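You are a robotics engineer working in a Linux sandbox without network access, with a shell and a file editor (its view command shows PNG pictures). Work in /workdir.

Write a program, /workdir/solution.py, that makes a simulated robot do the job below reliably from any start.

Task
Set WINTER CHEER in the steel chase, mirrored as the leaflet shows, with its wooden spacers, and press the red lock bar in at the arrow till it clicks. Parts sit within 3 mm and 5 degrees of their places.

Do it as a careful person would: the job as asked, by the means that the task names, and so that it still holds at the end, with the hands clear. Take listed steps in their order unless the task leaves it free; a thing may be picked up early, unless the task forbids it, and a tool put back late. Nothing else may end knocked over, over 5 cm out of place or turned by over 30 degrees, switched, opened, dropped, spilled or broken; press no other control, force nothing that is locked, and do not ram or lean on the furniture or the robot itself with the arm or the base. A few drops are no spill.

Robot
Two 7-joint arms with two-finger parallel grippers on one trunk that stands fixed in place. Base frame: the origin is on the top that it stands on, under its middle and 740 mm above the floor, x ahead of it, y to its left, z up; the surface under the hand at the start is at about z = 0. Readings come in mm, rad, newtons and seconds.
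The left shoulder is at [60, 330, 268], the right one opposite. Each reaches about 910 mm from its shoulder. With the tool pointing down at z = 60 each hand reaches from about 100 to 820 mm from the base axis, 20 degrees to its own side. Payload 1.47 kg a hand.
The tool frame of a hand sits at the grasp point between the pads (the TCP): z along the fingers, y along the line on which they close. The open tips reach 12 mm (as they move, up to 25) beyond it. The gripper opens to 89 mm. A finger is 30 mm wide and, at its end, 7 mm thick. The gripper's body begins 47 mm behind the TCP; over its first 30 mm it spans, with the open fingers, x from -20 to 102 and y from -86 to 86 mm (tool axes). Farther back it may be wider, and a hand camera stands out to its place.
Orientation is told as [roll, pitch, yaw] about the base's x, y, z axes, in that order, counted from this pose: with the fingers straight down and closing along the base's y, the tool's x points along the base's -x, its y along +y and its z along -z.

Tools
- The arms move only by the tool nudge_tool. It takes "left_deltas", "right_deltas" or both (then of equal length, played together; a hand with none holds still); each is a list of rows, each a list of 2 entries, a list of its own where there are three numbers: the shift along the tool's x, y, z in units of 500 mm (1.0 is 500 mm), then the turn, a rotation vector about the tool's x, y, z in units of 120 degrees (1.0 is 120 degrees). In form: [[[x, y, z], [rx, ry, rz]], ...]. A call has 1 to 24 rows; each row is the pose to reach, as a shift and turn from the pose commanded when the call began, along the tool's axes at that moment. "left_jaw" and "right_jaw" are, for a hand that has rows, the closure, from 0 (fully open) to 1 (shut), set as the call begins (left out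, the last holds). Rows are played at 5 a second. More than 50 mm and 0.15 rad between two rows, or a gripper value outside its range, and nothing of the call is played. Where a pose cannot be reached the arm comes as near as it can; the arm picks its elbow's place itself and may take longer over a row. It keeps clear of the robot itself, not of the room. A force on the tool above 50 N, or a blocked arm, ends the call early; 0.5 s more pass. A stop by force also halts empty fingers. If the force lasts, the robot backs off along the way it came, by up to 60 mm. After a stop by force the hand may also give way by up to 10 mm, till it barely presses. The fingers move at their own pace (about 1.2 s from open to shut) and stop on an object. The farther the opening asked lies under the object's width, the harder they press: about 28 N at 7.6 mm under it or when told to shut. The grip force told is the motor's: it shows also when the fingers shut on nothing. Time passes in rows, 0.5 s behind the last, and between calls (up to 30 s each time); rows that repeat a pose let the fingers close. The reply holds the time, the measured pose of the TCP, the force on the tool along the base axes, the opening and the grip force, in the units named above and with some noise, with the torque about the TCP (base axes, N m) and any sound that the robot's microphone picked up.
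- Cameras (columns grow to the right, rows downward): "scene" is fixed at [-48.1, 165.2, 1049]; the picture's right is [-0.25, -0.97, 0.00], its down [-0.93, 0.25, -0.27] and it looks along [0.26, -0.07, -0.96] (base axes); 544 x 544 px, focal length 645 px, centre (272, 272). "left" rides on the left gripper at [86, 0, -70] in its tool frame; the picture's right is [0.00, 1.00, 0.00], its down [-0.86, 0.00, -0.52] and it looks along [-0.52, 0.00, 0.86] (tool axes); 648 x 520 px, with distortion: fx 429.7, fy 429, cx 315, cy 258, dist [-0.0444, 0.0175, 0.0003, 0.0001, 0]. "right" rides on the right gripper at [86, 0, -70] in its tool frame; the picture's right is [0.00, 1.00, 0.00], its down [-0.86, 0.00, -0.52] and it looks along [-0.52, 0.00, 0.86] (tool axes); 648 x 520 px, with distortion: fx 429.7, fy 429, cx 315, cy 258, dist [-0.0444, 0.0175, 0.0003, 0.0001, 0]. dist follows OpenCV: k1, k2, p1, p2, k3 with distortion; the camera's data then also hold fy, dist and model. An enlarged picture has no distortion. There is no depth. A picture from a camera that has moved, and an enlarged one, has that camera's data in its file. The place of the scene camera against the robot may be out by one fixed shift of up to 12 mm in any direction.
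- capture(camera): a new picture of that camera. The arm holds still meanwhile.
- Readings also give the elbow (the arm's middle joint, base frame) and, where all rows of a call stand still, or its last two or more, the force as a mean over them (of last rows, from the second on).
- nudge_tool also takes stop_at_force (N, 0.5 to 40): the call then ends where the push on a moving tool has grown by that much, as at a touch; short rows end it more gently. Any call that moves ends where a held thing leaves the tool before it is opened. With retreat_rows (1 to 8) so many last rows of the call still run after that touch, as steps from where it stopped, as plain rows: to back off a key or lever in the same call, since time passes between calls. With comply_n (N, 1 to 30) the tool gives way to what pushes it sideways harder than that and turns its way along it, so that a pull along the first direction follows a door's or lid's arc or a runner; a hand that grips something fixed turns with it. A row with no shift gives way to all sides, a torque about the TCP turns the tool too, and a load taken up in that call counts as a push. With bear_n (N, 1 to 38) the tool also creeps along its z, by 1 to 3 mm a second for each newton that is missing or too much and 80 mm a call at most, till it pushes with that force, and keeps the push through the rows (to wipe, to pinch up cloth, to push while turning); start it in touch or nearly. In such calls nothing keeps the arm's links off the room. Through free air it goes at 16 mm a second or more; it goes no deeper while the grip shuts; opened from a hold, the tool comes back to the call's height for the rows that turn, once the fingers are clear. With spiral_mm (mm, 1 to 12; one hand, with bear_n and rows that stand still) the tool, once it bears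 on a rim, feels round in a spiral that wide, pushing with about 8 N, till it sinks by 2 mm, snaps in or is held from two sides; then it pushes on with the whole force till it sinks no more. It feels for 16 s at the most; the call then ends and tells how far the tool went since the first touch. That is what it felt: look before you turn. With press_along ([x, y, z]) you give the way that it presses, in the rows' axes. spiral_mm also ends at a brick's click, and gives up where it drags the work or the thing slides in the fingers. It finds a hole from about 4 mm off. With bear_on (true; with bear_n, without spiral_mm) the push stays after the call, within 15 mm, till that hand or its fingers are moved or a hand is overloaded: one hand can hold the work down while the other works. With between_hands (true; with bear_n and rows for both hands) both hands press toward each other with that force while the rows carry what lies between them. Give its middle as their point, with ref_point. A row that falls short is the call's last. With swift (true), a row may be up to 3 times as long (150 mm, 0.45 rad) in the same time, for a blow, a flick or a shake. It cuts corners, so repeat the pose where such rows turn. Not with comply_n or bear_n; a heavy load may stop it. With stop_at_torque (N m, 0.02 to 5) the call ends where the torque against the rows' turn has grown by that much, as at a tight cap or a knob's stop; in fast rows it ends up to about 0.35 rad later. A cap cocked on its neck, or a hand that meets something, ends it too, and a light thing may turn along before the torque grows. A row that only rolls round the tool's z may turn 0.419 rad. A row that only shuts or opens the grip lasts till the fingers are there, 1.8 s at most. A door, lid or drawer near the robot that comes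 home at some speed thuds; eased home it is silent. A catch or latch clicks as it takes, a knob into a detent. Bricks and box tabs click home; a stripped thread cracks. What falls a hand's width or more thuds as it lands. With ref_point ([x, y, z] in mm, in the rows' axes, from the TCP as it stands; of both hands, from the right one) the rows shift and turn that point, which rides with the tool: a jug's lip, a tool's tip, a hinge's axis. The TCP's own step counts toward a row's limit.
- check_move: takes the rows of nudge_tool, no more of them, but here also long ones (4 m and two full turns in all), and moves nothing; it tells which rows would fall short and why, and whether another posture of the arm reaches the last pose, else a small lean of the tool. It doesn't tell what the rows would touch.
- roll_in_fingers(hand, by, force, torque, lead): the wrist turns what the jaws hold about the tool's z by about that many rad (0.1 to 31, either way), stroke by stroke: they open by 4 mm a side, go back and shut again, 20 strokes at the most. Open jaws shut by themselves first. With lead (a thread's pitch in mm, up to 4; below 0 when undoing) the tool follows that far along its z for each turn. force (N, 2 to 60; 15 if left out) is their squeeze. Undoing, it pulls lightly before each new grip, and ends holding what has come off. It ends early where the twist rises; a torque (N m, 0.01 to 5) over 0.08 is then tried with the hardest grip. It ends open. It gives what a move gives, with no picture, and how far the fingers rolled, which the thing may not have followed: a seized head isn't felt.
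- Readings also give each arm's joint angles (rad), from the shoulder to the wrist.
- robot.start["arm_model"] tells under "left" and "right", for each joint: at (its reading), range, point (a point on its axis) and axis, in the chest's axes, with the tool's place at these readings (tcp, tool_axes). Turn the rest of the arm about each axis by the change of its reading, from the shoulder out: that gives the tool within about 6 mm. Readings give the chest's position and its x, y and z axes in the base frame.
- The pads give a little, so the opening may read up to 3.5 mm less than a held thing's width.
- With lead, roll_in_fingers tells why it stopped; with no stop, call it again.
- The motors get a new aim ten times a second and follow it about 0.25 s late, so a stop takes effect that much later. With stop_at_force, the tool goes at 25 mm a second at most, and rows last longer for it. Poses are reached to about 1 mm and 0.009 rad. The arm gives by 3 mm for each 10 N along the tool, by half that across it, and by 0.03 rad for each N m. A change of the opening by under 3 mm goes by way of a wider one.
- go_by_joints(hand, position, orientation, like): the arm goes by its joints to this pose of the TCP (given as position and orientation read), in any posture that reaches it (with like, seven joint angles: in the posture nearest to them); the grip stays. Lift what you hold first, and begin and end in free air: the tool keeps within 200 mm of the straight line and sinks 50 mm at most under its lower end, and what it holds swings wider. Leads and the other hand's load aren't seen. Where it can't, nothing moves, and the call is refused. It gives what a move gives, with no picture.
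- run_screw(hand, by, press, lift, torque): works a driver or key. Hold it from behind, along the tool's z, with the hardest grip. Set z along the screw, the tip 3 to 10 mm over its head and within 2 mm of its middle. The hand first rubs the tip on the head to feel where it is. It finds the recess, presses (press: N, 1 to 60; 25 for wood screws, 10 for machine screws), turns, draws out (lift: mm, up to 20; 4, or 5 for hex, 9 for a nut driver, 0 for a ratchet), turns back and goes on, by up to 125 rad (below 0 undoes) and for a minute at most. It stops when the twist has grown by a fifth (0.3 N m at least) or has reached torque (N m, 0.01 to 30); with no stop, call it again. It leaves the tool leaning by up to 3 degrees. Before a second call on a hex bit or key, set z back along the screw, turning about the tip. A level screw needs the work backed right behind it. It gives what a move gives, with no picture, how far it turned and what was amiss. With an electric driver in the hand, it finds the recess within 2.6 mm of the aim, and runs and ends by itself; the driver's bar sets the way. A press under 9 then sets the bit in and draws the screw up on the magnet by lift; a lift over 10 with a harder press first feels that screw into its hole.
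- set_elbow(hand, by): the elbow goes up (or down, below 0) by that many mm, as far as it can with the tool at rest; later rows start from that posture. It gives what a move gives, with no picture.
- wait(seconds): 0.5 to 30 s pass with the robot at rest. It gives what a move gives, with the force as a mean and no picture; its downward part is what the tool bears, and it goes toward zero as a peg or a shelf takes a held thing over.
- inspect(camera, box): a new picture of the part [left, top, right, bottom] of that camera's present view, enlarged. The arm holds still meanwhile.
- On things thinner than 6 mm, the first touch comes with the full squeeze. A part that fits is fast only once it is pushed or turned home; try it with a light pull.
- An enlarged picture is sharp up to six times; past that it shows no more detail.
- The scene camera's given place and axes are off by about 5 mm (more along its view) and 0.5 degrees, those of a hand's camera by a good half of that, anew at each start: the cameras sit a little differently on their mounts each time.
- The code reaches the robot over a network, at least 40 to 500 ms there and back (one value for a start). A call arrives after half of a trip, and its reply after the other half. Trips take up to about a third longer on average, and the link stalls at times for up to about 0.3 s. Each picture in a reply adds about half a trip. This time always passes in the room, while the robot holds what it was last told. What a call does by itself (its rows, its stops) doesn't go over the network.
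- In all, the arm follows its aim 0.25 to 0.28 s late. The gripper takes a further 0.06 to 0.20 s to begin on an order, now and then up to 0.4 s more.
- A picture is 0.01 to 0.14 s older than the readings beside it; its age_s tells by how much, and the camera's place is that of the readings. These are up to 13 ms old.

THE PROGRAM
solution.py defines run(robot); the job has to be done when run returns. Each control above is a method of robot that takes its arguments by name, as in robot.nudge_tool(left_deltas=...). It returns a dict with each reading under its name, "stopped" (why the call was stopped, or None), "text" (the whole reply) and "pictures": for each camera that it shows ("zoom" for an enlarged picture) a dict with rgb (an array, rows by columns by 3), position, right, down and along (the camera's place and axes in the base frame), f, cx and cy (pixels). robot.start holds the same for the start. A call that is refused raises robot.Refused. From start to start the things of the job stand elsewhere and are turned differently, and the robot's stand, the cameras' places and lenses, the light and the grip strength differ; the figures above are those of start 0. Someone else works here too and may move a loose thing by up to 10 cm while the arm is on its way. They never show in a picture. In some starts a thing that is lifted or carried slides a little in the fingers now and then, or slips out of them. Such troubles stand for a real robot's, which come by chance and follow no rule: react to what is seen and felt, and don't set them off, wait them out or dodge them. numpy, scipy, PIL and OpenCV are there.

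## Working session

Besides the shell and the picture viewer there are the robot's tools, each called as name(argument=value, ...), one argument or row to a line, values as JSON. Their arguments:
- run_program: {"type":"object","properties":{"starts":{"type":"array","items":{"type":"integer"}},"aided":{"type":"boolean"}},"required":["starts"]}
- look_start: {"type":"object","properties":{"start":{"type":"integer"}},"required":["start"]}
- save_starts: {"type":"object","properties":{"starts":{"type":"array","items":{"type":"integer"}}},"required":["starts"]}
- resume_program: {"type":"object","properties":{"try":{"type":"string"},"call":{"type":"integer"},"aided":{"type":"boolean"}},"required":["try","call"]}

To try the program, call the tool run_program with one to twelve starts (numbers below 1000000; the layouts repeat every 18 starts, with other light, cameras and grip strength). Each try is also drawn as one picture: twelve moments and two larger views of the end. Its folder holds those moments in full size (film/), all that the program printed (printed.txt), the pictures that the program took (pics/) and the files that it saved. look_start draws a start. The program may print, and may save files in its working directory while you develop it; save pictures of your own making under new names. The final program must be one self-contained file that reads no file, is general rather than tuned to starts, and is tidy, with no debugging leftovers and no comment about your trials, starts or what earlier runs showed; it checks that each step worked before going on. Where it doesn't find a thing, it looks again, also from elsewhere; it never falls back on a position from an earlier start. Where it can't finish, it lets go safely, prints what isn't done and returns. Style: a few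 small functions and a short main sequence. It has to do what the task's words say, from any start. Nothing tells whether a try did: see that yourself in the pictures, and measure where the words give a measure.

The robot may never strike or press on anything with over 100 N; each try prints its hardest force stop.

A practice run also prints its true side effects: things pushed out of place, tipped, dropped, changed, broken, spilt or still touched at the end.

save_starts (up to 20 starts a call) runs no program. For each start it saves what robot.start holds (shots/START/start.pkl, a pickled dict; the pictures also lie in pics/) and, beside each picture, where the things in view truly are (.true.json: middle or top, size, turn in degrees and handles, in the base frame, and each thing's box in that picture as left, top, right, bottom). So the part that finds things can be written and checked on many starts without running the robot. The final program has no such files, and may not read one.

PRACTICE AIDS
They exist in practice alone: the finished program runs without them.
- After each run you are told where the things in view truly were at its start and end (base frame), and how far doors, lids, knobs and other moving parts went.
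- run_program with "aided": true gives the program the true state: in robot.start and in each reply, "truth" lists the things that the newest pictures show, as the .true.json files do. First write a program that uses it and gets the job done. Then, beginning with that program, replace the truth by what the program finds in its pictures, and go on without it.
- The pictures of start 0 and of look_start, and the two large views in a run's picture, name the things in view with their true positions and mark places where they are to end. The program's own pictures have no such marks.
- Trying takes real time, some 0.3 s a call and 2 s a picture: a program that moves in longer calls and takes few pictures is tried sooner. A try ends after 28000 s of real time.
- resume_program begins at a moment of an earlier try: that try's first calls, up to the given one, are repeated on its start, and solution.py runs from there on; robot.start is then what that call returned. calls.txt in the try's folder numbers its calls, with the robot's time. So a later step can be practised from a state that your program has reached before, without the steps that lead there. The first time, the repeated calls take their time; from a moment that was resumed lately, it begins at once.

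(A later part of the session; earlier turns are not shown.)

```bash
cd /workdir/src; cat a_head.py b_shapes.py c_arm.py
```

```text
"""Set WINTER CHEER in the steel chase and lock it with the red bar.

Lengths are in mm and angles in rad. A pose is a 4 x 4 matrix in the base frame.
"""
import collections
import contextlib
import functools
import heapq
import itertools
import re
from dataclasses import dataclass, field, replace

import cv2
import numpy as np
from scipy import ndimage
from scipy.spatial.transform import Rotation

RANDOM = np.random.default_rng(0)


class Trouble(Exception):
    """A step did not work out."""


class NotFound(Trouble):
    """A part was not seen anywhere."""


# ---------------------------------------------------------------- geometry

X, Y, Z = range(3)


def turn(axis, angle):
    """Pose (or array of poses) turned about one coordinate axis."""
    angle = np.asarray(angle, float)
    i, j = (axis + 1) % 3, (axis + 2) % 3
    pose = np.zeros(angle.shape + (4, 4))
    pose[..., axis, axis] = pose[..., 3, 3] = 1
    pose[..., i, i] = pose[..., j, j] = np.cos(angle)
    pose[..., j, i] = np.sin(angle)
    pose[..., i, j] = -pose[..., j, i]
    return pose


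def shift(x=0.0, y=0.0, z=0.0):
    pose = np.eye(4)
    pose[:3, 3] = x, y, z
    return pose


def flat(x, y, z, yaw):
    return shift(x, y, z) @ turn(Z, yaw)


def twist(step):
    """Pose of a shift and a rotation vector."""
    pose = shift(*step[:3])
    pose[:3, :3] = cv2.Rodrigues(np.array(step[3:], float))[0]
    return pose


def untwist(pose):
    return np.r_[pose[:3, 3], Rotation.from_matrix(pose[:3, :3]).as_rotvec()]


def inv(pose):
    return np.linalg.inv(pose)


def apply(pose, points):
    points = np.asarray(points, float)
    return points @ np.swapaxes(pose[..., :3, :3], -1, -2) + (pose[:3, 3] if pose.ndim == 2 else pose[..., None, :3, 3])


def yaw_of(pose):
    return np.arctan2(pose[1, 0], pose[0, 0])


def apart(a, b):
    """Distance of two poses across the table."""
    return np.linalg.norm(a[:2, 3] - b[:2, 3])


def norm(vectors):
    return np.sqrt((vectors * vectors).sum(-1))


def grid(*axes):
    return np.stack(np.meshgrid(*axes, indexing="ij"), -1).reshape(-1, len(axes)).astype(float)


def box_distance(points, low, high):
    """Distance of points from a box, below zero inside it."""
    out = np.maximum(np.subtract(low, points), np.subtract(points, high))
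    return norm(np.maximum(out, 0)) + np.minimum(out.max(-1), 0)


def box_crossed(eye, points, low, high, beyond=False):
    """Whether the line of sight to each point passes through a box before it gets there (or beyond it)."""
    rays = points - eye
    length = norm(rays)
    slope = length[:, None] / np.where(rays == 0, 1e-9, rays)
    first, second = (np.add(low, 0.05) - eye) * slope, (np.subtract(high, 0.05) - eye) * slope
    enter, leave = np.minimum(first, second).max(1), np.maximum(first, second).min(1)
    return (enter < leave) & (beyond | (enter < length))


# ---------------------------------------------------------------- the parts

GLYPHS = {  # outlines of the mirrored letters, as x y pairs; F, M and U are spares
    "W": "-18.2 19 -9.3 19 -6.8 -4.9 -4.2 19 4.2 19 6.8 -4.9 9.3 19 18.2 19 13.2 -19 2.3 -19 0 -.7 -2.3 -19 -13.2 -19",
    "I": "-4.4 19 4.4 19 4.4 -19 -4.4 -19",
    "N": "-11.2 19 -2.4 19 -2.4 .9 2 19 11.2 19 11.2 -19 2.3 -19 2.3 .1 -2.4 -19 -11.2 -19",
    "T": "-9.9 19 9.9 19 9.9 11.8 4.5 11.8 4.5 -19 -4.5 -19 -4.5 11.8 -9.9 11.8",
    "E": "-8.9 19 9.35 19 9.35 -19 -9.35 -19 -9.35 -11.8 .2 -11.8 .2 -2.8 -8.5 -2.8 -8.5 4.2 .2 4.2 .2 11.8 -8.9 11.8",
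    "R": "11.15 19 11.15 -19 1.9 -19 1.9 -1.5 -.8 -2.1 -1.7 -4.3 -1.7 -19 -10.6 -19 -10.6 -4.8 -9.6 -1 -6.7 .9 "
         "-10.2 3.5 -11.15 8.4 -10.8 12.8 -9.4 16.5 -6.8 18.4 -3 19 | 1.9 12.1 -1.3 11.8 -2.4 8.4 -1.3 5.2 1.9 4.9",
    "C": "-11 4 -11 9 -10.3 13.4 -8.2 16.5 -4.8 18.4 0 19 4.8 18.4 8.2 16.5 10.3 13.4 11 9 11 -9 10.3 -13.4 8.2 -16.5 "
         "4.8 -18.4 0 -19 -4.8 -18.4 -8.2 -16.5 -10.3 -13.4 -11 -9 -11 -2.65 -2.25 -2.65 -2.25 -9.5 -1.6 -11.6 0 -12.3 "
         "1.6 -11.6 2.25 -9.5 2.25 9.5 1.6 11.7 0 12.4 -1.6 11.7 -2.25 9.5 -2.25 4",
    "H": "-11.2 19 -2.25 19 -2.25 5.4 2.25 5.4 2.25 19 11.2 19 11.2 -19 2.25 -19 2.25 -1.6 -2.25 -1.6 -2.25 -19 "
         "-11.2 -19",
    "F": "-9.1 19 9.1 19 9.1 -19 0 -19 0 -1.7 -8.7 -1.7 -8.7 5.5 0 5.5 0 11.7 -9.1 11.7",
    "M": "-17.85 19 -3.85 19 0 -4 3.85 19 17.85 19 17.85 -19 9.6 -19 9.6 8.3 4 -19 -4 -19 -9.6 8.3 -9.6 -19 -17.85 -19",
    "U": "-11 19 -2.3 19 -2.3 -9.5 -1.6 -11.6 0 -12.3 1.6 -11.6 2.3 -9.5 2.3 19 11 19 11 -8 10.3 -13 8.2 -16.4 "
         "4.8 -18.4 0 -19 -4.8 -18.4 -8.2 -16.4 -10.3 -13 -11 -8"}
LETTER_LENGTH, LETTER_BODY, LETTER_HEIGHT = 42.0, 20.4, 23.0
FLOOR, RIM, POCKET = 8.0, 16.0, np.array([85.6, 51.8])  # the chase's heights, and half the size of its opening
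ARROW = np.array([(-100, -12), (-88, 0), (-100, 12)])
# Weights on log R, G and B that bring out a colour.
RED, OCHRE, TAN, WHITE, WOOD = (1, -1.8, 0.8), (-1, 1.8, -0.8), (0, 1, -1), (0, 0, 1), (1, 0, -1)


def prism_edges(outline, low, high, spacing, least=0):
    """Rows of point, direction and the two face normals, along the edges of an anticlockwise outline's prism."""
    up, rows = np.array([0, 0, 1.0]), []
    corners = np.c_[outline, np.full(len(outline), low)]
    sides = np.roll(corners, -1, 0) - corners
    normals = np.cross(sides, up) / norm(sides)[:, None]
    for corner, side, normal, before in zip(corners, sides, normals, np.roll(normals, 1, 0)):
        rise = (high - low) * up
        for start, way, face in ((corner, side, -up), (corner + rise, side, up), (corner, rise, before)):
            count = max(int(norm(way) / spacing), least)
            rows += [(start + way * (i + 0.7) / (count + 0.4), way / norm(way), normal, face) for i in range(count)]
    return np.array(rows)


class Shape:
    """A part made of boxes. Its frame stands in the middle of its foot, turned like the chase once it is set."""

    def __init__(self, name, boxes, colour, symmetric=False):
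        self.name, self.boxes, self.colour, self.symmetric = name, np.array(boxes, float), colour, symmetric
        self.corners = np.concatenate([grid(*box.T) for box in self.boxes])
        self.size = np.ptp(self.corners, axis=0)
        self.solids, self.upright, self.roll = self.boxes, self, 0.0
        spacing = 1.2 + self.size.max() / 70
        self.edges = np.concatenate([prism_edges(grid(*box.T[:2])[[0, 2, 3, 1]], *box[:, Z], spacing, 9) for box in self.boxes])
        self.plan = grid(*[np.arange(-r, r + 0.1, 2 * r / round(2 * r / spacing)) for r in self.size[:2] / 2 + 4.4], [0])
        self.outside = np.min([box_distance(self.plan[:, :2], *box[:, :2]) for box in self.boxes], 0)

    def distance(self, points):
        return np.min([box_distance(points, *box) for box in self.solids], 0)

    def covers(self, eye, points, beyond=False):
        return np.any([box_crossed(eye, points, *box, beyond) for box in self.boxes], 0)

    def pattern(self, eye):
        """Points that show the part's colour (1) and points that do not (0), seen from the eye."""
        top = (0, 0, self.size[Z])
        face, ring = self.plan[self.outside < -0.5] + top, self.plan[self.outside > 0.5]
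        ring = np.r_[ring, ring + top]
        ring = ring[~self.covers(eye, ring, beyond=True)]
        return np.r_[face, ring], np.r_[np.ones(len(face)), np.zeros(len(ring))]

    def edge_weights(self, eye):
        """How much each edge point counts, seen from the eye; edges at the foot lie in shadow."""
        points = self.edges[:, 0]
        facing = np.einsum("nfi,ni->nf", self.edges[:, 2:], eye - points) > 0
        return facing.any(1) * ~self.covers(eye, points) * np.where(points[:, Z] > 0, 1, 0.3)


class Letter(Shape):
    """A tan block with a dark letter raised on it."""

    def __init__(self, name):
        outlines = [np.array(text.split(), float).reshape(-1, 2)[::-1] for text in GLYPHS[name].split("|")]
        half = np.array([max(outlines[0][:, X].max() + 2, 7), LETTER_LENGTH / 2])
        super().__init__(name, [((*-half, 0), (*half, LETTER_BODY))], TAN, symmetric=name in "IN")
        self.edges = np.concatenate([self.edges] + [prism_edges(o, LETTER_BODY, LETTER_HEIGHT, 2) for o in outlines])
        self.ink = cv2.fillPoly(np.zeros((300, 300), np.uint8), [np.int32(o * 5 + 150.5) for o in outlines], 1)
        self.ink = cv2.erode(self.ink, np.ones((3, 3), np.uint8)) > 0
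        self.plan = self.plan[self.outside < -0.5]
        self.solids = np.r_[self.boxes, [((*2 - half, LETTER_BODY), (*half - 2, LETTER_HEIGHT))]]

    def inked(self, points):
        column, row = np.clip(points[:, :2] * 5 + 150.5, 0, 299).astype(int).T
        return self.ink[row, column]

    def covers(self, eye, points, beyond=False):
        rays = (eye - points) / np.maximum(eye[Z] - points[:, 2:], 1e-3)
        behind = [self.inked(points + rays * (z - points[:, 2:])) for z in np.linspace(LETTER_BODY + 1, LETTER_HEIGHT, 3)]
        return super().covers(eye, points, beyond) | (np.any(behind, 0) & (points[:, Z] < LETTER_BODY + 1))

    def pattern(self, eye):
        dark, light = self.plan[self.inked(self.plan)] + (0, 0, LETTER_HEIGHT), self.plan + (0, 0, LETTER_BODY)
        light = light[~self.inked(light) & ~self.covers(eye, light)]
        return np.r_[light, dark], np.r_[np.ones(len(light)), np.zeros(len(dark))]

    def edge_weights(self, eye):
        points = self.edges[:, 0]
        crease = (np.einsum("nfi,ni->nf", self.edges[:, 2:], eye - points) > 0).all(1)
        return super().edge_weights(eye) * np.where(crease, 0.5 * (points[:, Z] <= LETTER_BODY), 1)


class Chase(Shape):
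    """The steel frame, known by its outer edges and its arrow."""

    def __init__(self):
        super().__init__("chase", [((-100.6, -66.8, 0), (100.6, 66.8, RIM))], WHITE)
        arrow = prism_edges(ARROW, RIM - 1, RIM + 0.2, 1.5)
        self.edges = np.r_[self.edges, arrow[arrow[:, 0, Z] > RIM]]
        self.plan, self.outside = self.plan[self.outside > -8], self.outside[self.outside > -8]

    def distance(self, points):
        return np.maximum(super().distance(points), -box_distance(points, (*-POCKET, FLOOR), (*POCKET, 1000)))


class Fallen(Shape):
    """A part that lies on another face than its foot. Rolling its +x side up brings it nearer to standing."""

    def __init__(self, upright, fall):
        boxes = np.sort(apply(fall, upright.boxes), 1).round(6)
        boxes -= (*boxes[0].mean(0)[:2], boxes[:, 0, Z].min())
        super().__init__(upright.name, boxes, RED if upright.colour == RED else OCHRE, symmetric=len(boxes) == 1)
        width, _, height = np.ptp(boxes[0], axis=0)
        self.upright, self.roll = upright, 0.0 if upright is BAR else np.arctan2(width, height) + 0.26


@functools.cache
def fallen_shapes(shape):
    ways = {BAR: [(1, 1)], LOCK: [(1, 0), (2, 0)], SPACER: [(1, 0), (1, 1)]}.get(shape, [(1, 0), (1, 1), (2, 0)])
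    return [Fallen(shape, turn(Y, tip * np.pi / 2) @ turn(Z, yaw * np.pi / 2)) for tip, yaw in ways]


LETTERS = {name: Letter(name) for name in GLYPHS}
SPACER = Shape("spacer", [((-7.4, -21, 0), (7.4, 21, 18))], RED, symmetric=True)
BAR = Shape("spacing bar", [((-77.4, -9, 0), (77.4, 9, 15))], RED, symmetric=True)
LOCK = Shape("lock bar", [((0, -51.5, 0), (16, 51.5, 20)), ((-16, -14, 8), (0, 14, 20))], RED)
CHASE = Chase()


@dataclass(eq=False)
class Part:
    shape: Shape
    pose: np.ndarray
    likeness: float = 0.0  # how well its pattern matched
    support: float = 0.0  # the share of its edges that were found

    @property
    def score(self):
        return (self.likeness + self.support) / 2

    @property
    def top(self):
        return apply(self.pose, (0, 0, self.shape.size[Z]))

    @property
    def middle(self):
        return apply(self.pose, self.shape.boxes[0].mean(0))

    @property
    def corners(self):
        return apply(self.pose, self.shape.corners)

    def distance(self, points):
        return self.shape.distance(apply(inv(self.pose), points))

    def covers(self, eye, points, beyond=False):
        return self.shape.covers(apply(inv(self.pose), eye), apply(inv(self.pose), points), beyond)


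# ---------------------------------------------------------------- the arms' build

DOWN = turn(Y, np.pi)
SHOULDERS = {"left": (60, 330, 268), "right": (60, -330, 268)}
JOINT_SIGNS = {"left": np.array([-1, 1, -1, 1, -1, 1, -1]), "right": np.ones(7)}
JOINT_OFFSETS = [(0, 0, 0), (0, 0, 0), (0, 0, 293), (52.5, 0, 0), (-77.5, 0, 342.5), (0, 0, 0), (-76, 0, 246.8)]
JOINT_LOW = np.array([-1.4, -1.5, -1.7, 0.6, -1.9, 0.1, -2.8])
JOINT_HIGH = np.array([2.1, 1.5, 1.9, 3.04, 1.9, 2.3, 2.8])
PARKED = np.array([1.3, 0.1, -1.3, 0.8, 0, 2.1, 0])
RAISED = np.array([0.1, -0.2, 0, 1.0, 0, 1.5, 0])
CAPSULES = [  # link, one end, other end, radius, number of spheres
    (0, (0, 0, -250), (0, 0, 0), 62, 7), (1, (0, 80, 0), (0, 80, 110), 54, 3), (1, (0, 0, 115), (0, 0, 225), 50, 3),
    (3, (0, 25, 0), (0, -80, 0), 55, 3), (3, (-40, -75, 50), (-77, -70, 100), 53, 2),
    (3, (-77, 0, 100), (-77, 0, 200), 49, 3), (4, (0, -45, -80), (0, -50, 0), 47, 3),
    (5, (0, 0, 0), (-76, 0, 0), 49, 3), (5, (-76, 0, 45), (-76, 0, 90), 46, 2),
    (6, (0, -20, -115), (0, 20, -115), 40, 2), (6, (0, -26, -72), (0, 26, -72), 32, 3),
    (6, (-38, 0, -95), (-38, 0, -120), 24, 2), (6, (55, 0, -105), (92, 0, -80), 22, 2)]
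SPHERES = [(link, np.linspace(a, b, n)) for link, a, b, _, n in CAPSULES]
RADII = np.r_[np.repeat([c[3] for c in CAPSULES], [c[4] for c in CAPSULES]), [14, 17, 16] * 2]
UPPER_ARM, HAND = slice(0, 13), slice(21, None)
MAST = np.r_[[(0, 0, 25)], np.linspace((0, 0, 110), (-190, 0, 800), 20)]
MAST_RADII = np.r_[56, [24] * 20]
MAST_PLATE = (-110, -26, 86), (73, 26, 107)
FULL_OPENING = 89.0


def tip_depth(opening):
    """How far the finger tips reach beyond the TCP."""
    return np.interp(opening, [0, 17, 30, 41, 49, 58, 67, 78, 89], [24.5, 25.3, 24.9, 24, 23.1, 21.5, 19.4, 16.3, 12.2])


def link_poses(side, joints):
    angles = joints * JOINT_SIGNS[side] + [0, 0, 0, 0, 0, 0, np.pi]
    poses = [shift(*SHOULDERS[side])]
    for j, offset in enumerate(JOINT_OFFSETS):
        poses.append(poses[-1] @ shift(*offset) @ turn(Y if j % 2 else Z, angles[..., j]))
    return poses[1:]


def arm_spheres(side, joints, opening):
    """Centres of the spheres, of RADII, that cover an arm."""
    links = link_poses(side, joints)
    tip = tip_depth(opening)
    finger = np.array([(0, 44 + opening / 3, tip - 75), (0, opening / 2 + 9, tip - 46), (0, opening / 2 + 2, tip - 17)])
    parts = SPHERES + [(6, finger), (6, finger * (1, -1, 1))]
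    mirror = (1, JOINT_SIGNS[side][0], 1)
    return np.concatenate([apply(links[link], centres * mirror) for link, centres in parts], -2)


def postures(side, tool):
    """Joint angles that put the tool at this pose, sampled over the last joint's range."""
    q7, wrist, lean = grid(np.arange(-2.8, 2.8, 0.04), (1, -1), (1, -1)).T
    hand = tool @ turn(Z, -q7 - np.pi) @ inv(shift(*JOINT_OFFSETS[6]))
    reach = np.einsum("nij,ni->nj", hand[:, :3, :3], hand[:, :3, 3] - SHOULDERS[side])
    (ax, _, az), (bx, _, bz) = np.add(*JOINT_OFFSETS[2:4]), JOINT_OFFSETS[4]
    upper, lower = np.hypot(ax, az), np.hypot(bx, bz)
    with np.errstate(invalid="ignore"):
        bend = np.arccos((norm(reach) ** 2 - upper ** 2 - lower ** 2) / (2 * upper * lower))
        q4 = bend + np.arctan2(ax, az) - np.arctan2(bx, bz)
        across, along = bx + ax * np.cos(q4) - az * np.sin(q4), bz + ax * np.sin(q4) + az * np.cos(q4)
        rx, ry, rz = reach.T
        q6 = np.arctan2(-rx, rz) + wrist * np.arccos(along / np.hypot(rx, rz))
        q5 = np.arctan2(-ry * across, (rx * np.cos(q6) + rz * np.sin(q6)) * across)
        arm = hand @ turn(Y, -q6) @ turn(Z, -q5) @ turn(Y, -q4)
        q2 = lean * np.arccos(arm[:, 2, 2])
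        q1, q3 = np.arctan2(lean * arm[:, 1, 2], lean * arm[:, 0, 2]), np.arctan2(lean * arm[:, 2, 1], -lean * arm[:, 2, 0])
        joints = (np.c_[q1, q2, q3, q4, q5, q6, q7] * JOINT_SIGNS[side] + np.pi) % (2 * np.pi) - np.pi
        return joints[((joints > JOINT_LOW) & (joints < JOINT_HIGH)).all(1)]


# ---------------------------------------------------------------- moving without touching

MAT_SIZE = np.array([281.0, 662.0])
LEAFLET_HEIGHT, LEAFLET_LEAN = 268, 0.51
CLUTTER = 36  # nothing that lies on the table or in the chase is higher


@dataclass
class Room:
    """What stands round the work. Until it has been seen, it is taken to be as near as it can be."""
    wall: np.ndarray = field(default_factory=lambda: shift(y=-475))  # its y points into the room
    leaflet: np.ndarray = field(default_factory=lambda: shift(400))  # the middle of its foot, x pointing behind it
    leaflet_half: float = 2000.0
    mat: np.ndarray = field(default_factory=lambda: shift(300))

    def distance(self, points):
        depth, along, height = np.moveaxis(apply(inv(self.leaflet), points), -1, 0)
        face = np.maximum(height * np.sin(LEAFLET_LEAN) - depth * np.cos(LEAFLET_LEAN), height - LEAFLET_HEIGHT)
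        leaflet = box_distance(np.stack([face, along], -1), (-1e4, -self.leaflet_half), (0, self.leaflet_half))
        next_place = box_distance(apply(inv(self.mat), points), (-150, MAT_SIZE[Y] / 2 + 160, 0), (500, 2000, 270))
        back_wall = 200 - depth
        return np.minimum.reduce([apply(inv(self.wall), points)[..., Y], leaflet, next_place, back_wall])

    def ground(self, points):
        """Height of the mat or of the bare table under points."""
        return np.where((abs(apply(inv(self.mat), points)[..., :2]) < MAT_SIZE / 2).all(-1), 0.0, -2.0)


def sphere_gap(centres, radii, others, other_radii):
    gaps = norm(centres[..., :, None, :] - others[..., None, :, :]) - radii[:, None] - other_radii
    return gaps.min((-1, -2))


class Arm:
    """One arm with its gripper, camera and latest readings."""

    def __init__(self, robot, side, room):
        self.robot, self.side, self.room = robot, side, room
        self.other = None
        self.load = np.zeros((0, 3))  # corners of what it holds, in the tool's frame
        self.camera_fix = np.zeros(7)
        self.read(robot.start)

    def read(self, reply, commanded=None):
        self.reply = reply
        self.tool = shift(*reply[self.side + "_position"])
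        self.tool[:3, :3] = Rotation.from_euler("xyz", reply[self.side + "_orientation"]).as_matrix() @ DOWN[:3, :3]
        self.joints = np.array(reply[self.side + "_joint angles"])
        self.force = np.array(reply[self.side + "_ft_force"])  #DEBUG
        self.opening, self.squeeze = reply[self.side + "_width"], reply[self.side + "_grip_force"]
        reached = commanded is not None and not reply["stopped"] and norm(untwist(inv(commanded) @ self.tool)) < 3
        self.commanded = commanded if reached else self.tool

    def spheres(self):
        return arm_spheres(self.side, self.joints, self.opening)

    def clearance(self, joints, opening=None, other_joints=PARKED):
        """Least gap to the room and to the robot itself, for each row of joint angles."""
        own = arm_spheres(self.side, joints, self.opening if opening is None else opening)
        others = np.r_[arm_spheres(self.other.side, other_joints, FULL_OPENING), MAST]
        body = np.concatenate([own, apply(link_poses(self.side, joints)[6], self.load)], -2)
        radii = np.r_[RADII, np.full(len(self.load), 2)]
        fixed = np.minimum(self.room.distance(body), box_distance(body, *MAST_PLATE))
        return np.minimum.reduce([
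            (fixed - radii).min(-1), (own[:, 7:-6, Z] - RADII[7:-6]).min(-1) - CLUTTER + 8,
            sphere_gap(body, radii, others, np.r_[RADII, MAST_RADII]),
            sphere_gap(own[:, HAND], RADII[HAND], own[:, UPPER_ARM], RADII[UPPER_ARM])])

    def best_posture(self, tools, opening=None, like=None):
        """Cost and joint angles of the best posture for the first of some nearby tool poses, or None."""
        joints = postures(self.side, tools[0])
        cost = joints ** 2 @ (0.15, 0.1, 0.25, 0, 0.25, 0, 0.05) + (0 if like is None else norm(joints - like) ** 2)
        order = np.argsort(cost)[:70]
        joints, cost, gap = joints[order], cost[order], np.inf
        for tool in tools:
            there = postures(self.side, tool)
            if not len(joints) or not len(there):
                return None
            steps = norm(joints[:, None] - there)
            gap = np.minimum(gap, np.where(steps.min(1) < 0.9, self.clearance(there[steps.argmin(1)], opening), -1))
        cost = np.where(gap > 3, cost + np.maximum(30 - gap, 0) / 10, np.inf)
        return (cost.min(), joints[cost.argmin()]) if np.isfinite(cost.min()) else None

    def lowest(self, joints):
        """Height of the lowest finger tip or held corner."""
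        reach = self.opening / 2 + 7
        tips = grid((-15, 15), (-reach, reach), [tip_depth(self.opening)])
        return apply(link_poses(self.side, joints)[6], np.r_[tips, self.load])[..., Z].min(-1)

    def stages(self, start, goal):
        """Postures along a leg, so close that the arm goes straight from each to the next. A load stays low."""
        first, middle, last = link_poses(self.side, np.linspace(start, goal, 3))[6]
        bulge = norm((middle - (first + last) / 2)[:3, 3] * (1, 1, 2))
        count = 1 + int(np.sqrt(bulge / (14 if len(self.load) else 90)))
        way = np.linspace(start, goal, count + 1)
        for i in range(1, count) if len(self.load) else ():
            tool, line = link_poses(self.side, way[i])[6], first + (last - first) * i / count
            tool[:3, :3] = Rotation.align_vectors(line[:3, Z], tool[:3, Z])[0].as_matrix() @ tool[:3, :3]
            for pull in (1, (0, 0, 1)):
                if found := self.best_posture([shift(*(line - tool)[:3, 3] * pull) @ tool], like=way[i]):
                    way[i] = found[1]
                    break
        return way

    def leg_is_free(self, start, goal):
        pairs = itertools.pairwise(self.stages(start, goal))
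        way = np.concatenate([np.linspace(a, b, 4 + int(abs(b - a).max() / 0.06)) for a, b in pairs])
        gap, low = self.clearance(way, other_joints=self.other.joints), self.lowest(way)
        return gap.min() > min(12, gap[0], gap[-1]) - 1.5 and low.min() > min(CLUTTER + 2, low[0], low[-1]) - 2

    def detours(self, goal):
        """Postures by way of which the goal may be reached, each with a cost for its height."""
        middle = (self.joints + goal) / 2
        ends = [link_poses(self.side, joints)[6] for joints in (self.joints, middle, goal)]
        ends[1][Z, 3] = (ends[0][Z, 3] + ends[2][Z, 3]) / 2
        for (like, tool), rise in itertools.product(zip((self.joints, middle, goal), ends), (8, 70, 200)):
            hub = tool.copy()
            hub[:2, 3] = 290, SHOULDERS[self.side][Y] / 6
            for pose in (tool, hub):
                found = self.best_posture([shift(z=rise) @ pose], like=like)
                if found:
                    yield found[1], rise / 100
        yield np.r_[RAISED[:6], middle[6]], 4

    def route(self, goal):
        """Postures to pass, joined by free straight legs in joint space."""
        if self.leg_is_free(self.joints, goal):
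            return [goal]
        nodes = [(self.joints, 0), (goal, 0), *self.detours(goal)]
        queue, reached = [(0, 0, [0])], set()
        while queue:
            _, cost, way = heapq.heappop(queue)
            here = nodes[way[-1]][0]
            if way[-1] in reached or (len(way) > 1 and not self.leg_is_free(nodes[way[-2]][0], here)):
                continue
            if way[-1] == 1:
                return [nodes[i][0] for i in way[1:]]
            reached.add(way[-1])
            for i, (joints, toll) in enumerate(nodes):
                further = cost + norm(joints - here) + toll + 0.3
                heapq.heappush(queue, (further + norm(goal - joints), further, way + [i]))
        raise Trouble(f"the {self.side} arm has no free way")

    def run_leg(self, goal):
        for joints in self.stages(self.joints, goal)[1:]:
            tool = link_poses(self.side, joints)[6]
            angles = Rotation.from_matrix((tool @ DOWN)[:3, :3]).as_euler("xyz")
            try:
                self.read(self.robot.go_by_joints(hand=self.side, position=tool[:3, 3].tolist(),
                                                  orientation=angles.tolist(), like=joints.tolist()), tool)
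            except self.robot.Refused as refusal:
                raise Trouble(f"the {self.side} arm cannot go there: {refusal}") from None
            log('leg', self.side, self.reply['clock'], ps(self.tool), 'off', abs(joints - self.joints).max(), 'err', self.tool[:3, 3] - tool[:3, 3], 'w', self.opening, extra(self.reply))  #DEBUG
            if self.reply["stopped"]:
                raise Trouble(self.reply["stopped"])

    def park(self):
        if abs(self.joints - PARKED).max() > 0.6:
            for joints in self.route(PARKED):
                self.run_leg(joints)

    def travel(self, goal):
        """Move through free air to a posture, with the other arm out of the way."""
        self.other.park()
        for joints in self.route(goal):
            self.run_leg(joints)

    def nudge(self, step, row_length=20.0, rest=0, opening=None, **options):
        """Shift and turn the tool by a step in its own axes. Tells whether it got there."""
        count = int(np.clip(np.ceil(max(norm(step[:3]) / row_length, norm(step[3:]) / 0.1)), 1, 24 - rest))
        unit = np.reshape(step, (2, 3)) / [[500], [np.radians(120)]]
        options[self.side + "_deltas"] = [(unit * min((i + 1) / count, 1)).tolist() for i in range(count + rest)]
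        if opening is not None:
            options[self.side + "_jaw"] = float(np.clip(1 - opening / FULL_OPENING, 0, 1))
        self.read(self.robot.nudge_tool(**options), self.commanded @ twist(step))
        log('nudge', self.side, self.reply['clock'], step[:3], '->', ps(self.tool), 'err', self.tool[:3, 3] - self.commanded[:3, 3], 'F', self.force, 'w', self.opening, self.reply[self.side + '_grip_force'], extra(self.reply))  #DEBUG
        return self.commanded is not self.tool

    def move(self, tool, **options):
        """Move the tool straight to a nearby pose."""
        return self.nudge(untwist(inv(self.commanded) @ tool), **options)

    def rise(self):
        """Lift the hand straight up until it is above everything on the table."""
        if (missing := CLUTTER + 6 - self.lowest(self.joints)) > 2:
            self.move(shift(z=missing) @ self.commanded, row_length=12)

    def set_opening(self, opening):
        if abs(opening - self.opening) > 1:
            self.nudge(np.zeros(6), rest=2, opening=opening)

    def picture(self, box=None):
        """A new view from the hand's camera, enlarged to a box if one is given."""
        if box is None:
            reply = self.robot.capture(camera=self.side)
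        else:
            reply = self.robot.inspect(camera=self.side, box=[int(edge) for edge in box])
        view = View(reply["pictures"][self.side if box is None else "zoom"], self)
        keep(view, reply)  #DEBUG
        return view
```

```bash
cd /workdir/src; cat d_view.py
```

```text
# ---------------------------------------------------------------- pictures

CAMERA = shift(86, 0, -70) @ turn(Y, -0.5432) @ turn(Z, np.pi / 2)  # a hand camera in its tool's frame
FOCAL, CENTRE, PICTURE = 429.5, np.array([315, 258]), np.array([648, 520])
SHADE, CONTRAST = 0.6, 0.05  # the share of brightness that edges disregard, and the change that makes a clear edge


class View:
    """A picture of a hand camera, with where the camera and the robot were."""

    def __init__(self, picture, arm):
        self.raw, self.side, self.fix = picture, arm.side, np.array(arm.camera_fix)  #DEBUG
        self.rgb = np.ascontiguousarray(picture["rgb"])
        self.tool, self.opening = arm.tool.copy(), arm.opening
        axes = Rotation.from_matrix(np.transpose([picture[key] for key in ("right", "down", "along")]))
        self.tool[:3, :3] = axes.as_matrix() @ CAMERA[:3, :3].T
        self.robot = np.r_[arm.spheres(), arm.other.spheres()]
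        self.told_focal = np.array([picture["f"], picture.get("fy", picture["f"])])
        self.centre = np.array([picture["cx"], picture["cy"]]) - 0.5
        self.radial = picture.get("dist", (0, 0))[:2]
        self.correct(arm.camera_fix)

    def correct(self, fix):
        """Apply a calibration: the camera's shift and turn on its mount, and the error of its focal length."""
        self.camera = self.tool @ CAMERA @ twist(fix[:6])
        self.eye, self.focal = self.camera[:3, 3], self.told_focal * (1 + fix[6])

    def pixels(self, points):
        local = (points - self.eye) @ self.camera[:3, :3]
        ray = local[..., :2] / np.maximum(local[..., 2:], 1e-3)
        square = np.minimum((ray * ray).sum(-1, keepdims=True), 4)
        return ray * (1 + square * (self.radial[0] + square * self.radial[1])) * self.focal + self.centre

    def point(self, pixels, height):
        """Where the rays through pixels are at this height."""
        ray = (pixels - self.centre) / self.focal
        square = (ray * ray).sum(-1, keepdims=True)
        ray = ray / (1 + square * (self.radial[0] + square * self.radial[1]))
        ray = np.concatenate([ray, np.ones_like(square)], -1) @ self.camera[:3, :3].T
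        return self.eye + ray * (height - self.eye[Z]) / ray[..., 2:]

    def scale(self, point):
        """Pixels to the mm at a point."""
        return self.focal[0] / max((point - self.eye) @ self.camera[:3, Z], 30)

    def shows(self, points, parts=()):
        """Which points lie in the picture and are hidden neither by the fingers nor by these parts."""
        pixels = self.pixels(points)
        seen = ((pixels > 2) & (pixels < np.array(self.rgb.shape[1::-1]) - 3)).all(1)
        finger = np.array([(-17, self.opening / 2 + 1.5, -60), (17, self.opening / 2 + 17, tip_depth(self.opening) + 1)])
        for box in (finger, np.sort(finger * (1, -1, 1), 0)):
            seen &= ~box_crossed(apply(inv(self.tool), self.eye), apply(inv(self.tool), points), *box)
        for part in parts:
            if part.distance(points).min() < 40:
                seen &= ~part.covers(self.eye, points)
        return seen

    def levels(self, sigma):
        """The logarithm of the blurred picture."""
        return np.log(cv2.GaussianBlur(self.rgb.astype(np.float32), (0, 0), sigma) + 12)

    def colour(self, weights, sigma):
        return self.levels(sigma) @ np.float32(weights)


def sample(image, pixels):
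    pixels = np.clip(pixels, -1e4, 1e4).astype(np.float32)
    return cv2.remap(image, pixels[..., 0], pixels[..., 1], cv2.INTER_LINEAR, borderMode=cv2.BORDER_REPLICATE)


def blur_for(pixels):
    """One of a few blur widths, suited to samples that many pixels apart."""
    return 0.6 * 1.5 ** max(round(np.log(pixels * 0.8) / np.log(1.5)), 0)


def match(view, shape, pose, reach=0.0, step=1.5, others=()):
    """The part shifted across the table, by up to reach, to where its pattern matches best."""
    points, labels = shape.pattern(apply(inv(pose), view.eye))
    points = apply(pose, points)
    seen = view.shows(points, others)
    for other in others:
        if other.shape.colour == shape.colour == RED:
            seen &= (labels > 0) | ~other.covers(view.eye, points, beyond=True)
    if seen @ labels <= labels.sum() / 2 or seen[labels == 0].sum() < 15:
        return Part(shape, pose)
    points, labels, middle = points[seen], labels[seen] - labels[seen].mean(), points.mean(0)
    steps = np.arange(-(reach // step), reach // step + 1) * step
    shifts = grid(steps, steps, [0])
    pixels = view.pixels(points) + (view.pixels(middle + shifts) - view.pixels(middle))[:, None]
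    values = sample(view.colour(shape.colour, blur_for(0.7 * step * view.scale(middle))), pixels)
    low, high = [values[:, group].mean(1, keepdims=True) for group in (labels < 0, labels > 0)]
    values = np.clip(values, low, high)
    likeness = values @ np.float32(labels) / (len(labels) * labels.std() * np.hypot(values.std(1), 0.02))
    return Part(shape, shift(*shifts[likeness.argmax()]) @ pose, likeness.max())


def edge_offsets(view, part, reach, others=()):
    """Points on a part's edges, the directions across them, how far off the picture has them, and their weights."""
    weights = part.shape.edge_weights(apply(inv(part.pose), view.eye))
    points = apply(part.pose, part.shape.edges[:, 0])
    used = (weights > 0) & view.shows(points, others)
    points, along = points[used], part.shape.edges[used, 1] @ part.pose[:3, :3].T
    across = np.cross(along, points - view.eye)
    across /= norm(across)[:, None]
    if not used.any():
        return points, across, np.zeros(0), np.zeros(0), np.zeros(0)
    scale = view.scale(points.mean(0))
    step = max(reach, 2 / scale) / 7
    places = np.arange(-8, 9)
    image = view.levels(blur_for(step * scale))
    lines = points[:, None] + places[:, None] * step * across[:, None]
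    profile = sum(sample(image, view.pixels(lines + slide * along[:, None])) for slide in (-0.6, 0, 0.6)) / 3
    profile -= SHADE * profile.mean(2, keepdims=True)
    change = norm(profile[:, 2:] - profile[:, :-2])
    best = (change * np.exp(-(places[1:-1] / 6.0) ** 2))[:, 1:-1].argmax(1)
    before, peak, after = change[np.arange(len(best))[:, None], best[:, None] + np.arange(3)].T
    fine = np.clip((after - before) / np.maximum(2 * (2 * peak - before - after), 1e-6), -1, 1)
    return points, across, (places[best + 2] + fine) * step, weights[used], np.minimum(peak / min(step * scale, 1) / CONTRAST, 1)


def twist_rows(pose, points, across):
    """How a small shift and turn in the axes of a pose moves points across their edges."""
    across = across @ pose[:3, :3]
    return np.c_[across, np.cross(apply(inv(pose), points), across)]


def robust_step(rows, offsets, weights, tolerance, freedom, pull):
    """Least-squares step that discounts outliers, drawn toward pull as far as the rows leave it open."""
    stiffness, step = 1 / np.square(freedom), np.zeros(len(freedom))
    for width in (3, 1.5, 1, 1):
        weighted = rows.T * weights / (tolerance * (1 + ((offsets - rows @ step) / (width * tolerance)) ** 2)) ** 2
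        step = np.linalg.solve(weighted @ rows + np.diag(stiffness), weighted @ offsets + stiffness * pull)
    return step


# How freely a fit may shift and turn a part, along and about its axes.
LYING, RESTING = (9, 9, 0.15, 0.006, 0.006, 0.3), (9, 9, 0.7, 0.04, 0.04, 0.3)
FREE, TUMBLED = (7, 7, 2, 0.1, 0.1, 0.2), (9, 9, 9, 0.3, 0.3, 0.3)
NEAR, FAR = (1.6, 1, 0.7), (4, 2.5, 1.6, 1, 0.7)  # how far from its edges a fit looks, round by round


def fit(view, part, freedom=LYING, reaches=FAR[1:], others=(), more_views=()):
    """The part moved so that its edges lie on those in the picture."""
    fitted, views = Part(part.shape, part.pose), [view, *more_views]
    for reach in reaches:
        edges = [edge_offsets(each, fitted, reach, others) for each in views]
        points, across, offsets, weights, contrast = map(np.concatenate, zip(*edges))
        if len(points) < 12:
            return Part(part.shape, part.pose)
        tolerance = max(0.4 * reach, 0.6 / view.scale(points.mean(0)))
        rows = twist_rows(fitted.pose, points, across)
        step = robust_step(rows, offsets, weights * contrast, tolerance, freedom, untwist(inv(fitted.pose) @ part.pose))
        fitted.pose = fitted.pose @ twist(step)
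        fitted.support = np.average((abs(offsets - rows @ step) < tolerance) * contrast, weights=weights)
    fitted.likeness = np.mean([match(each, part.shape, fitted.pose, step=0.5, others=others).likeness for each in views])
    return fitted


def best_of(parts):
    return max(parts, key=lambda part: part.score)


def relocate(view, part, others=()):
    """The best fit of a part that may have shifted or tilted a little."""
    shifted = match(view, part.shape, part.pose, 9, others=others)
    found = best_of([fit(view, part, FREE, NEAR, others)] + [fit(view, start, FREE, FAR, others) for start in (part, shifted)])
    if found.support < 0.7:
        top = shift(z=part.shape.size[Z])
        tilts = [top @ turn(axis, angle) @ inv(top) for axis in (X, Y) for angle in (-0.45, -0.2, 0.2, 0.45)]
        starts = [match(view, part.shape, shifted.pose @ tilt, 5, others=others) for tilt in tilts]
        tilted = best_of(fit(view, start, FREE, FAR, others) for start in starts)
        if tilted.score > found.score + 0.03:
            return tilted
    return found


def calibrate(views, parts):
    """The camera correction with which the parts, fitted in the first view, agree in all views."""
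    fix, freedom = np.zeros(7), np.r_[1, 1, 1, 0.003, 0.003, 0.003, 0.005, np.tile(LYING, len(parts))]
    first = [part.pose for part in parts]
    for reach in (9, 9, 6, 4, 2.5, 1.5, 1, 0.7, 0.7):
        system = []
        for view, (k, part) in itertools.product(views, enumerate(parts)):
            view.correct(fix)
            points, across, offsets, weights, contrast = edge_offsets(view, part, reach)
            rows = np.zeros((len(points), len(freedom)))
            rows[:, :6] = -twist_rows(view.camera, points, across)
            rows[:, 6] = -(rows[:, :2] * apply(inv(view.camera), points)[:, :2]).sum(1)
            rows[:, 7 + 6 * k:13 + 6 * k] = twist_rows(part.pose, points, across)
            system.append(np.c_[rows, offsets, weights * contrast])
        system = np.concatenate(system)
        pull = np.concatenate([-fix] + [untwist(inv(part.pose) @ pose) for part, pose in zip(parts, first)])
        step = robust_step(system[:, :-2], system[:, -2], system[:, -1], 0.4 * reach, freedom, pull)
        fix = fix + step[:7]
        for part, move in zip(parts, step[7:].reshape(-1, 6)):
            part.pose = part.pose @ twist(move)
    return fix, np.average(abs(system[:, -2]) < 0.3, weights=system[:, -1])


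def hidden(eye, points, centres, radii):
    """Whether one of the spheres stands between the eye and each point."""
    rays, ways = points - eye, centres - eye
    along = np.clip(rays @ ways.T / (rays * rays).sum(-1)[:, None], 0, 1)
    return (norm(along[..., None] * rays[:, None] - ways) < radii).any(1)


def in_sight(camera, spheres, points):
    """Which points a hand camera sees well: from above, past the fingers and past the robot."""
    local = apply(inv(camera), points)
    pixels = local[:, :2] / np.maximum(local[:, 2:], 1) * FOCAL + CENTRE
    rays = camera[:3, 3] - points
    seen = ((pixels > 35) & (pixels < (610, 300))).all(1) & (rays[:, Z] > 0.77 * norm(rays))
    centres, radii = np.r_[spheres, MAST, [(45, 0, 96)]], np.r_[RADII, RADII, MAST_RADII, 30] + 8
    far = norm(centres - camera[:3, 3]) > 150
    seen[seen] = ~hidden(camera[:3, 3], points[seen], centres[far], radii[far])
    return seen
```

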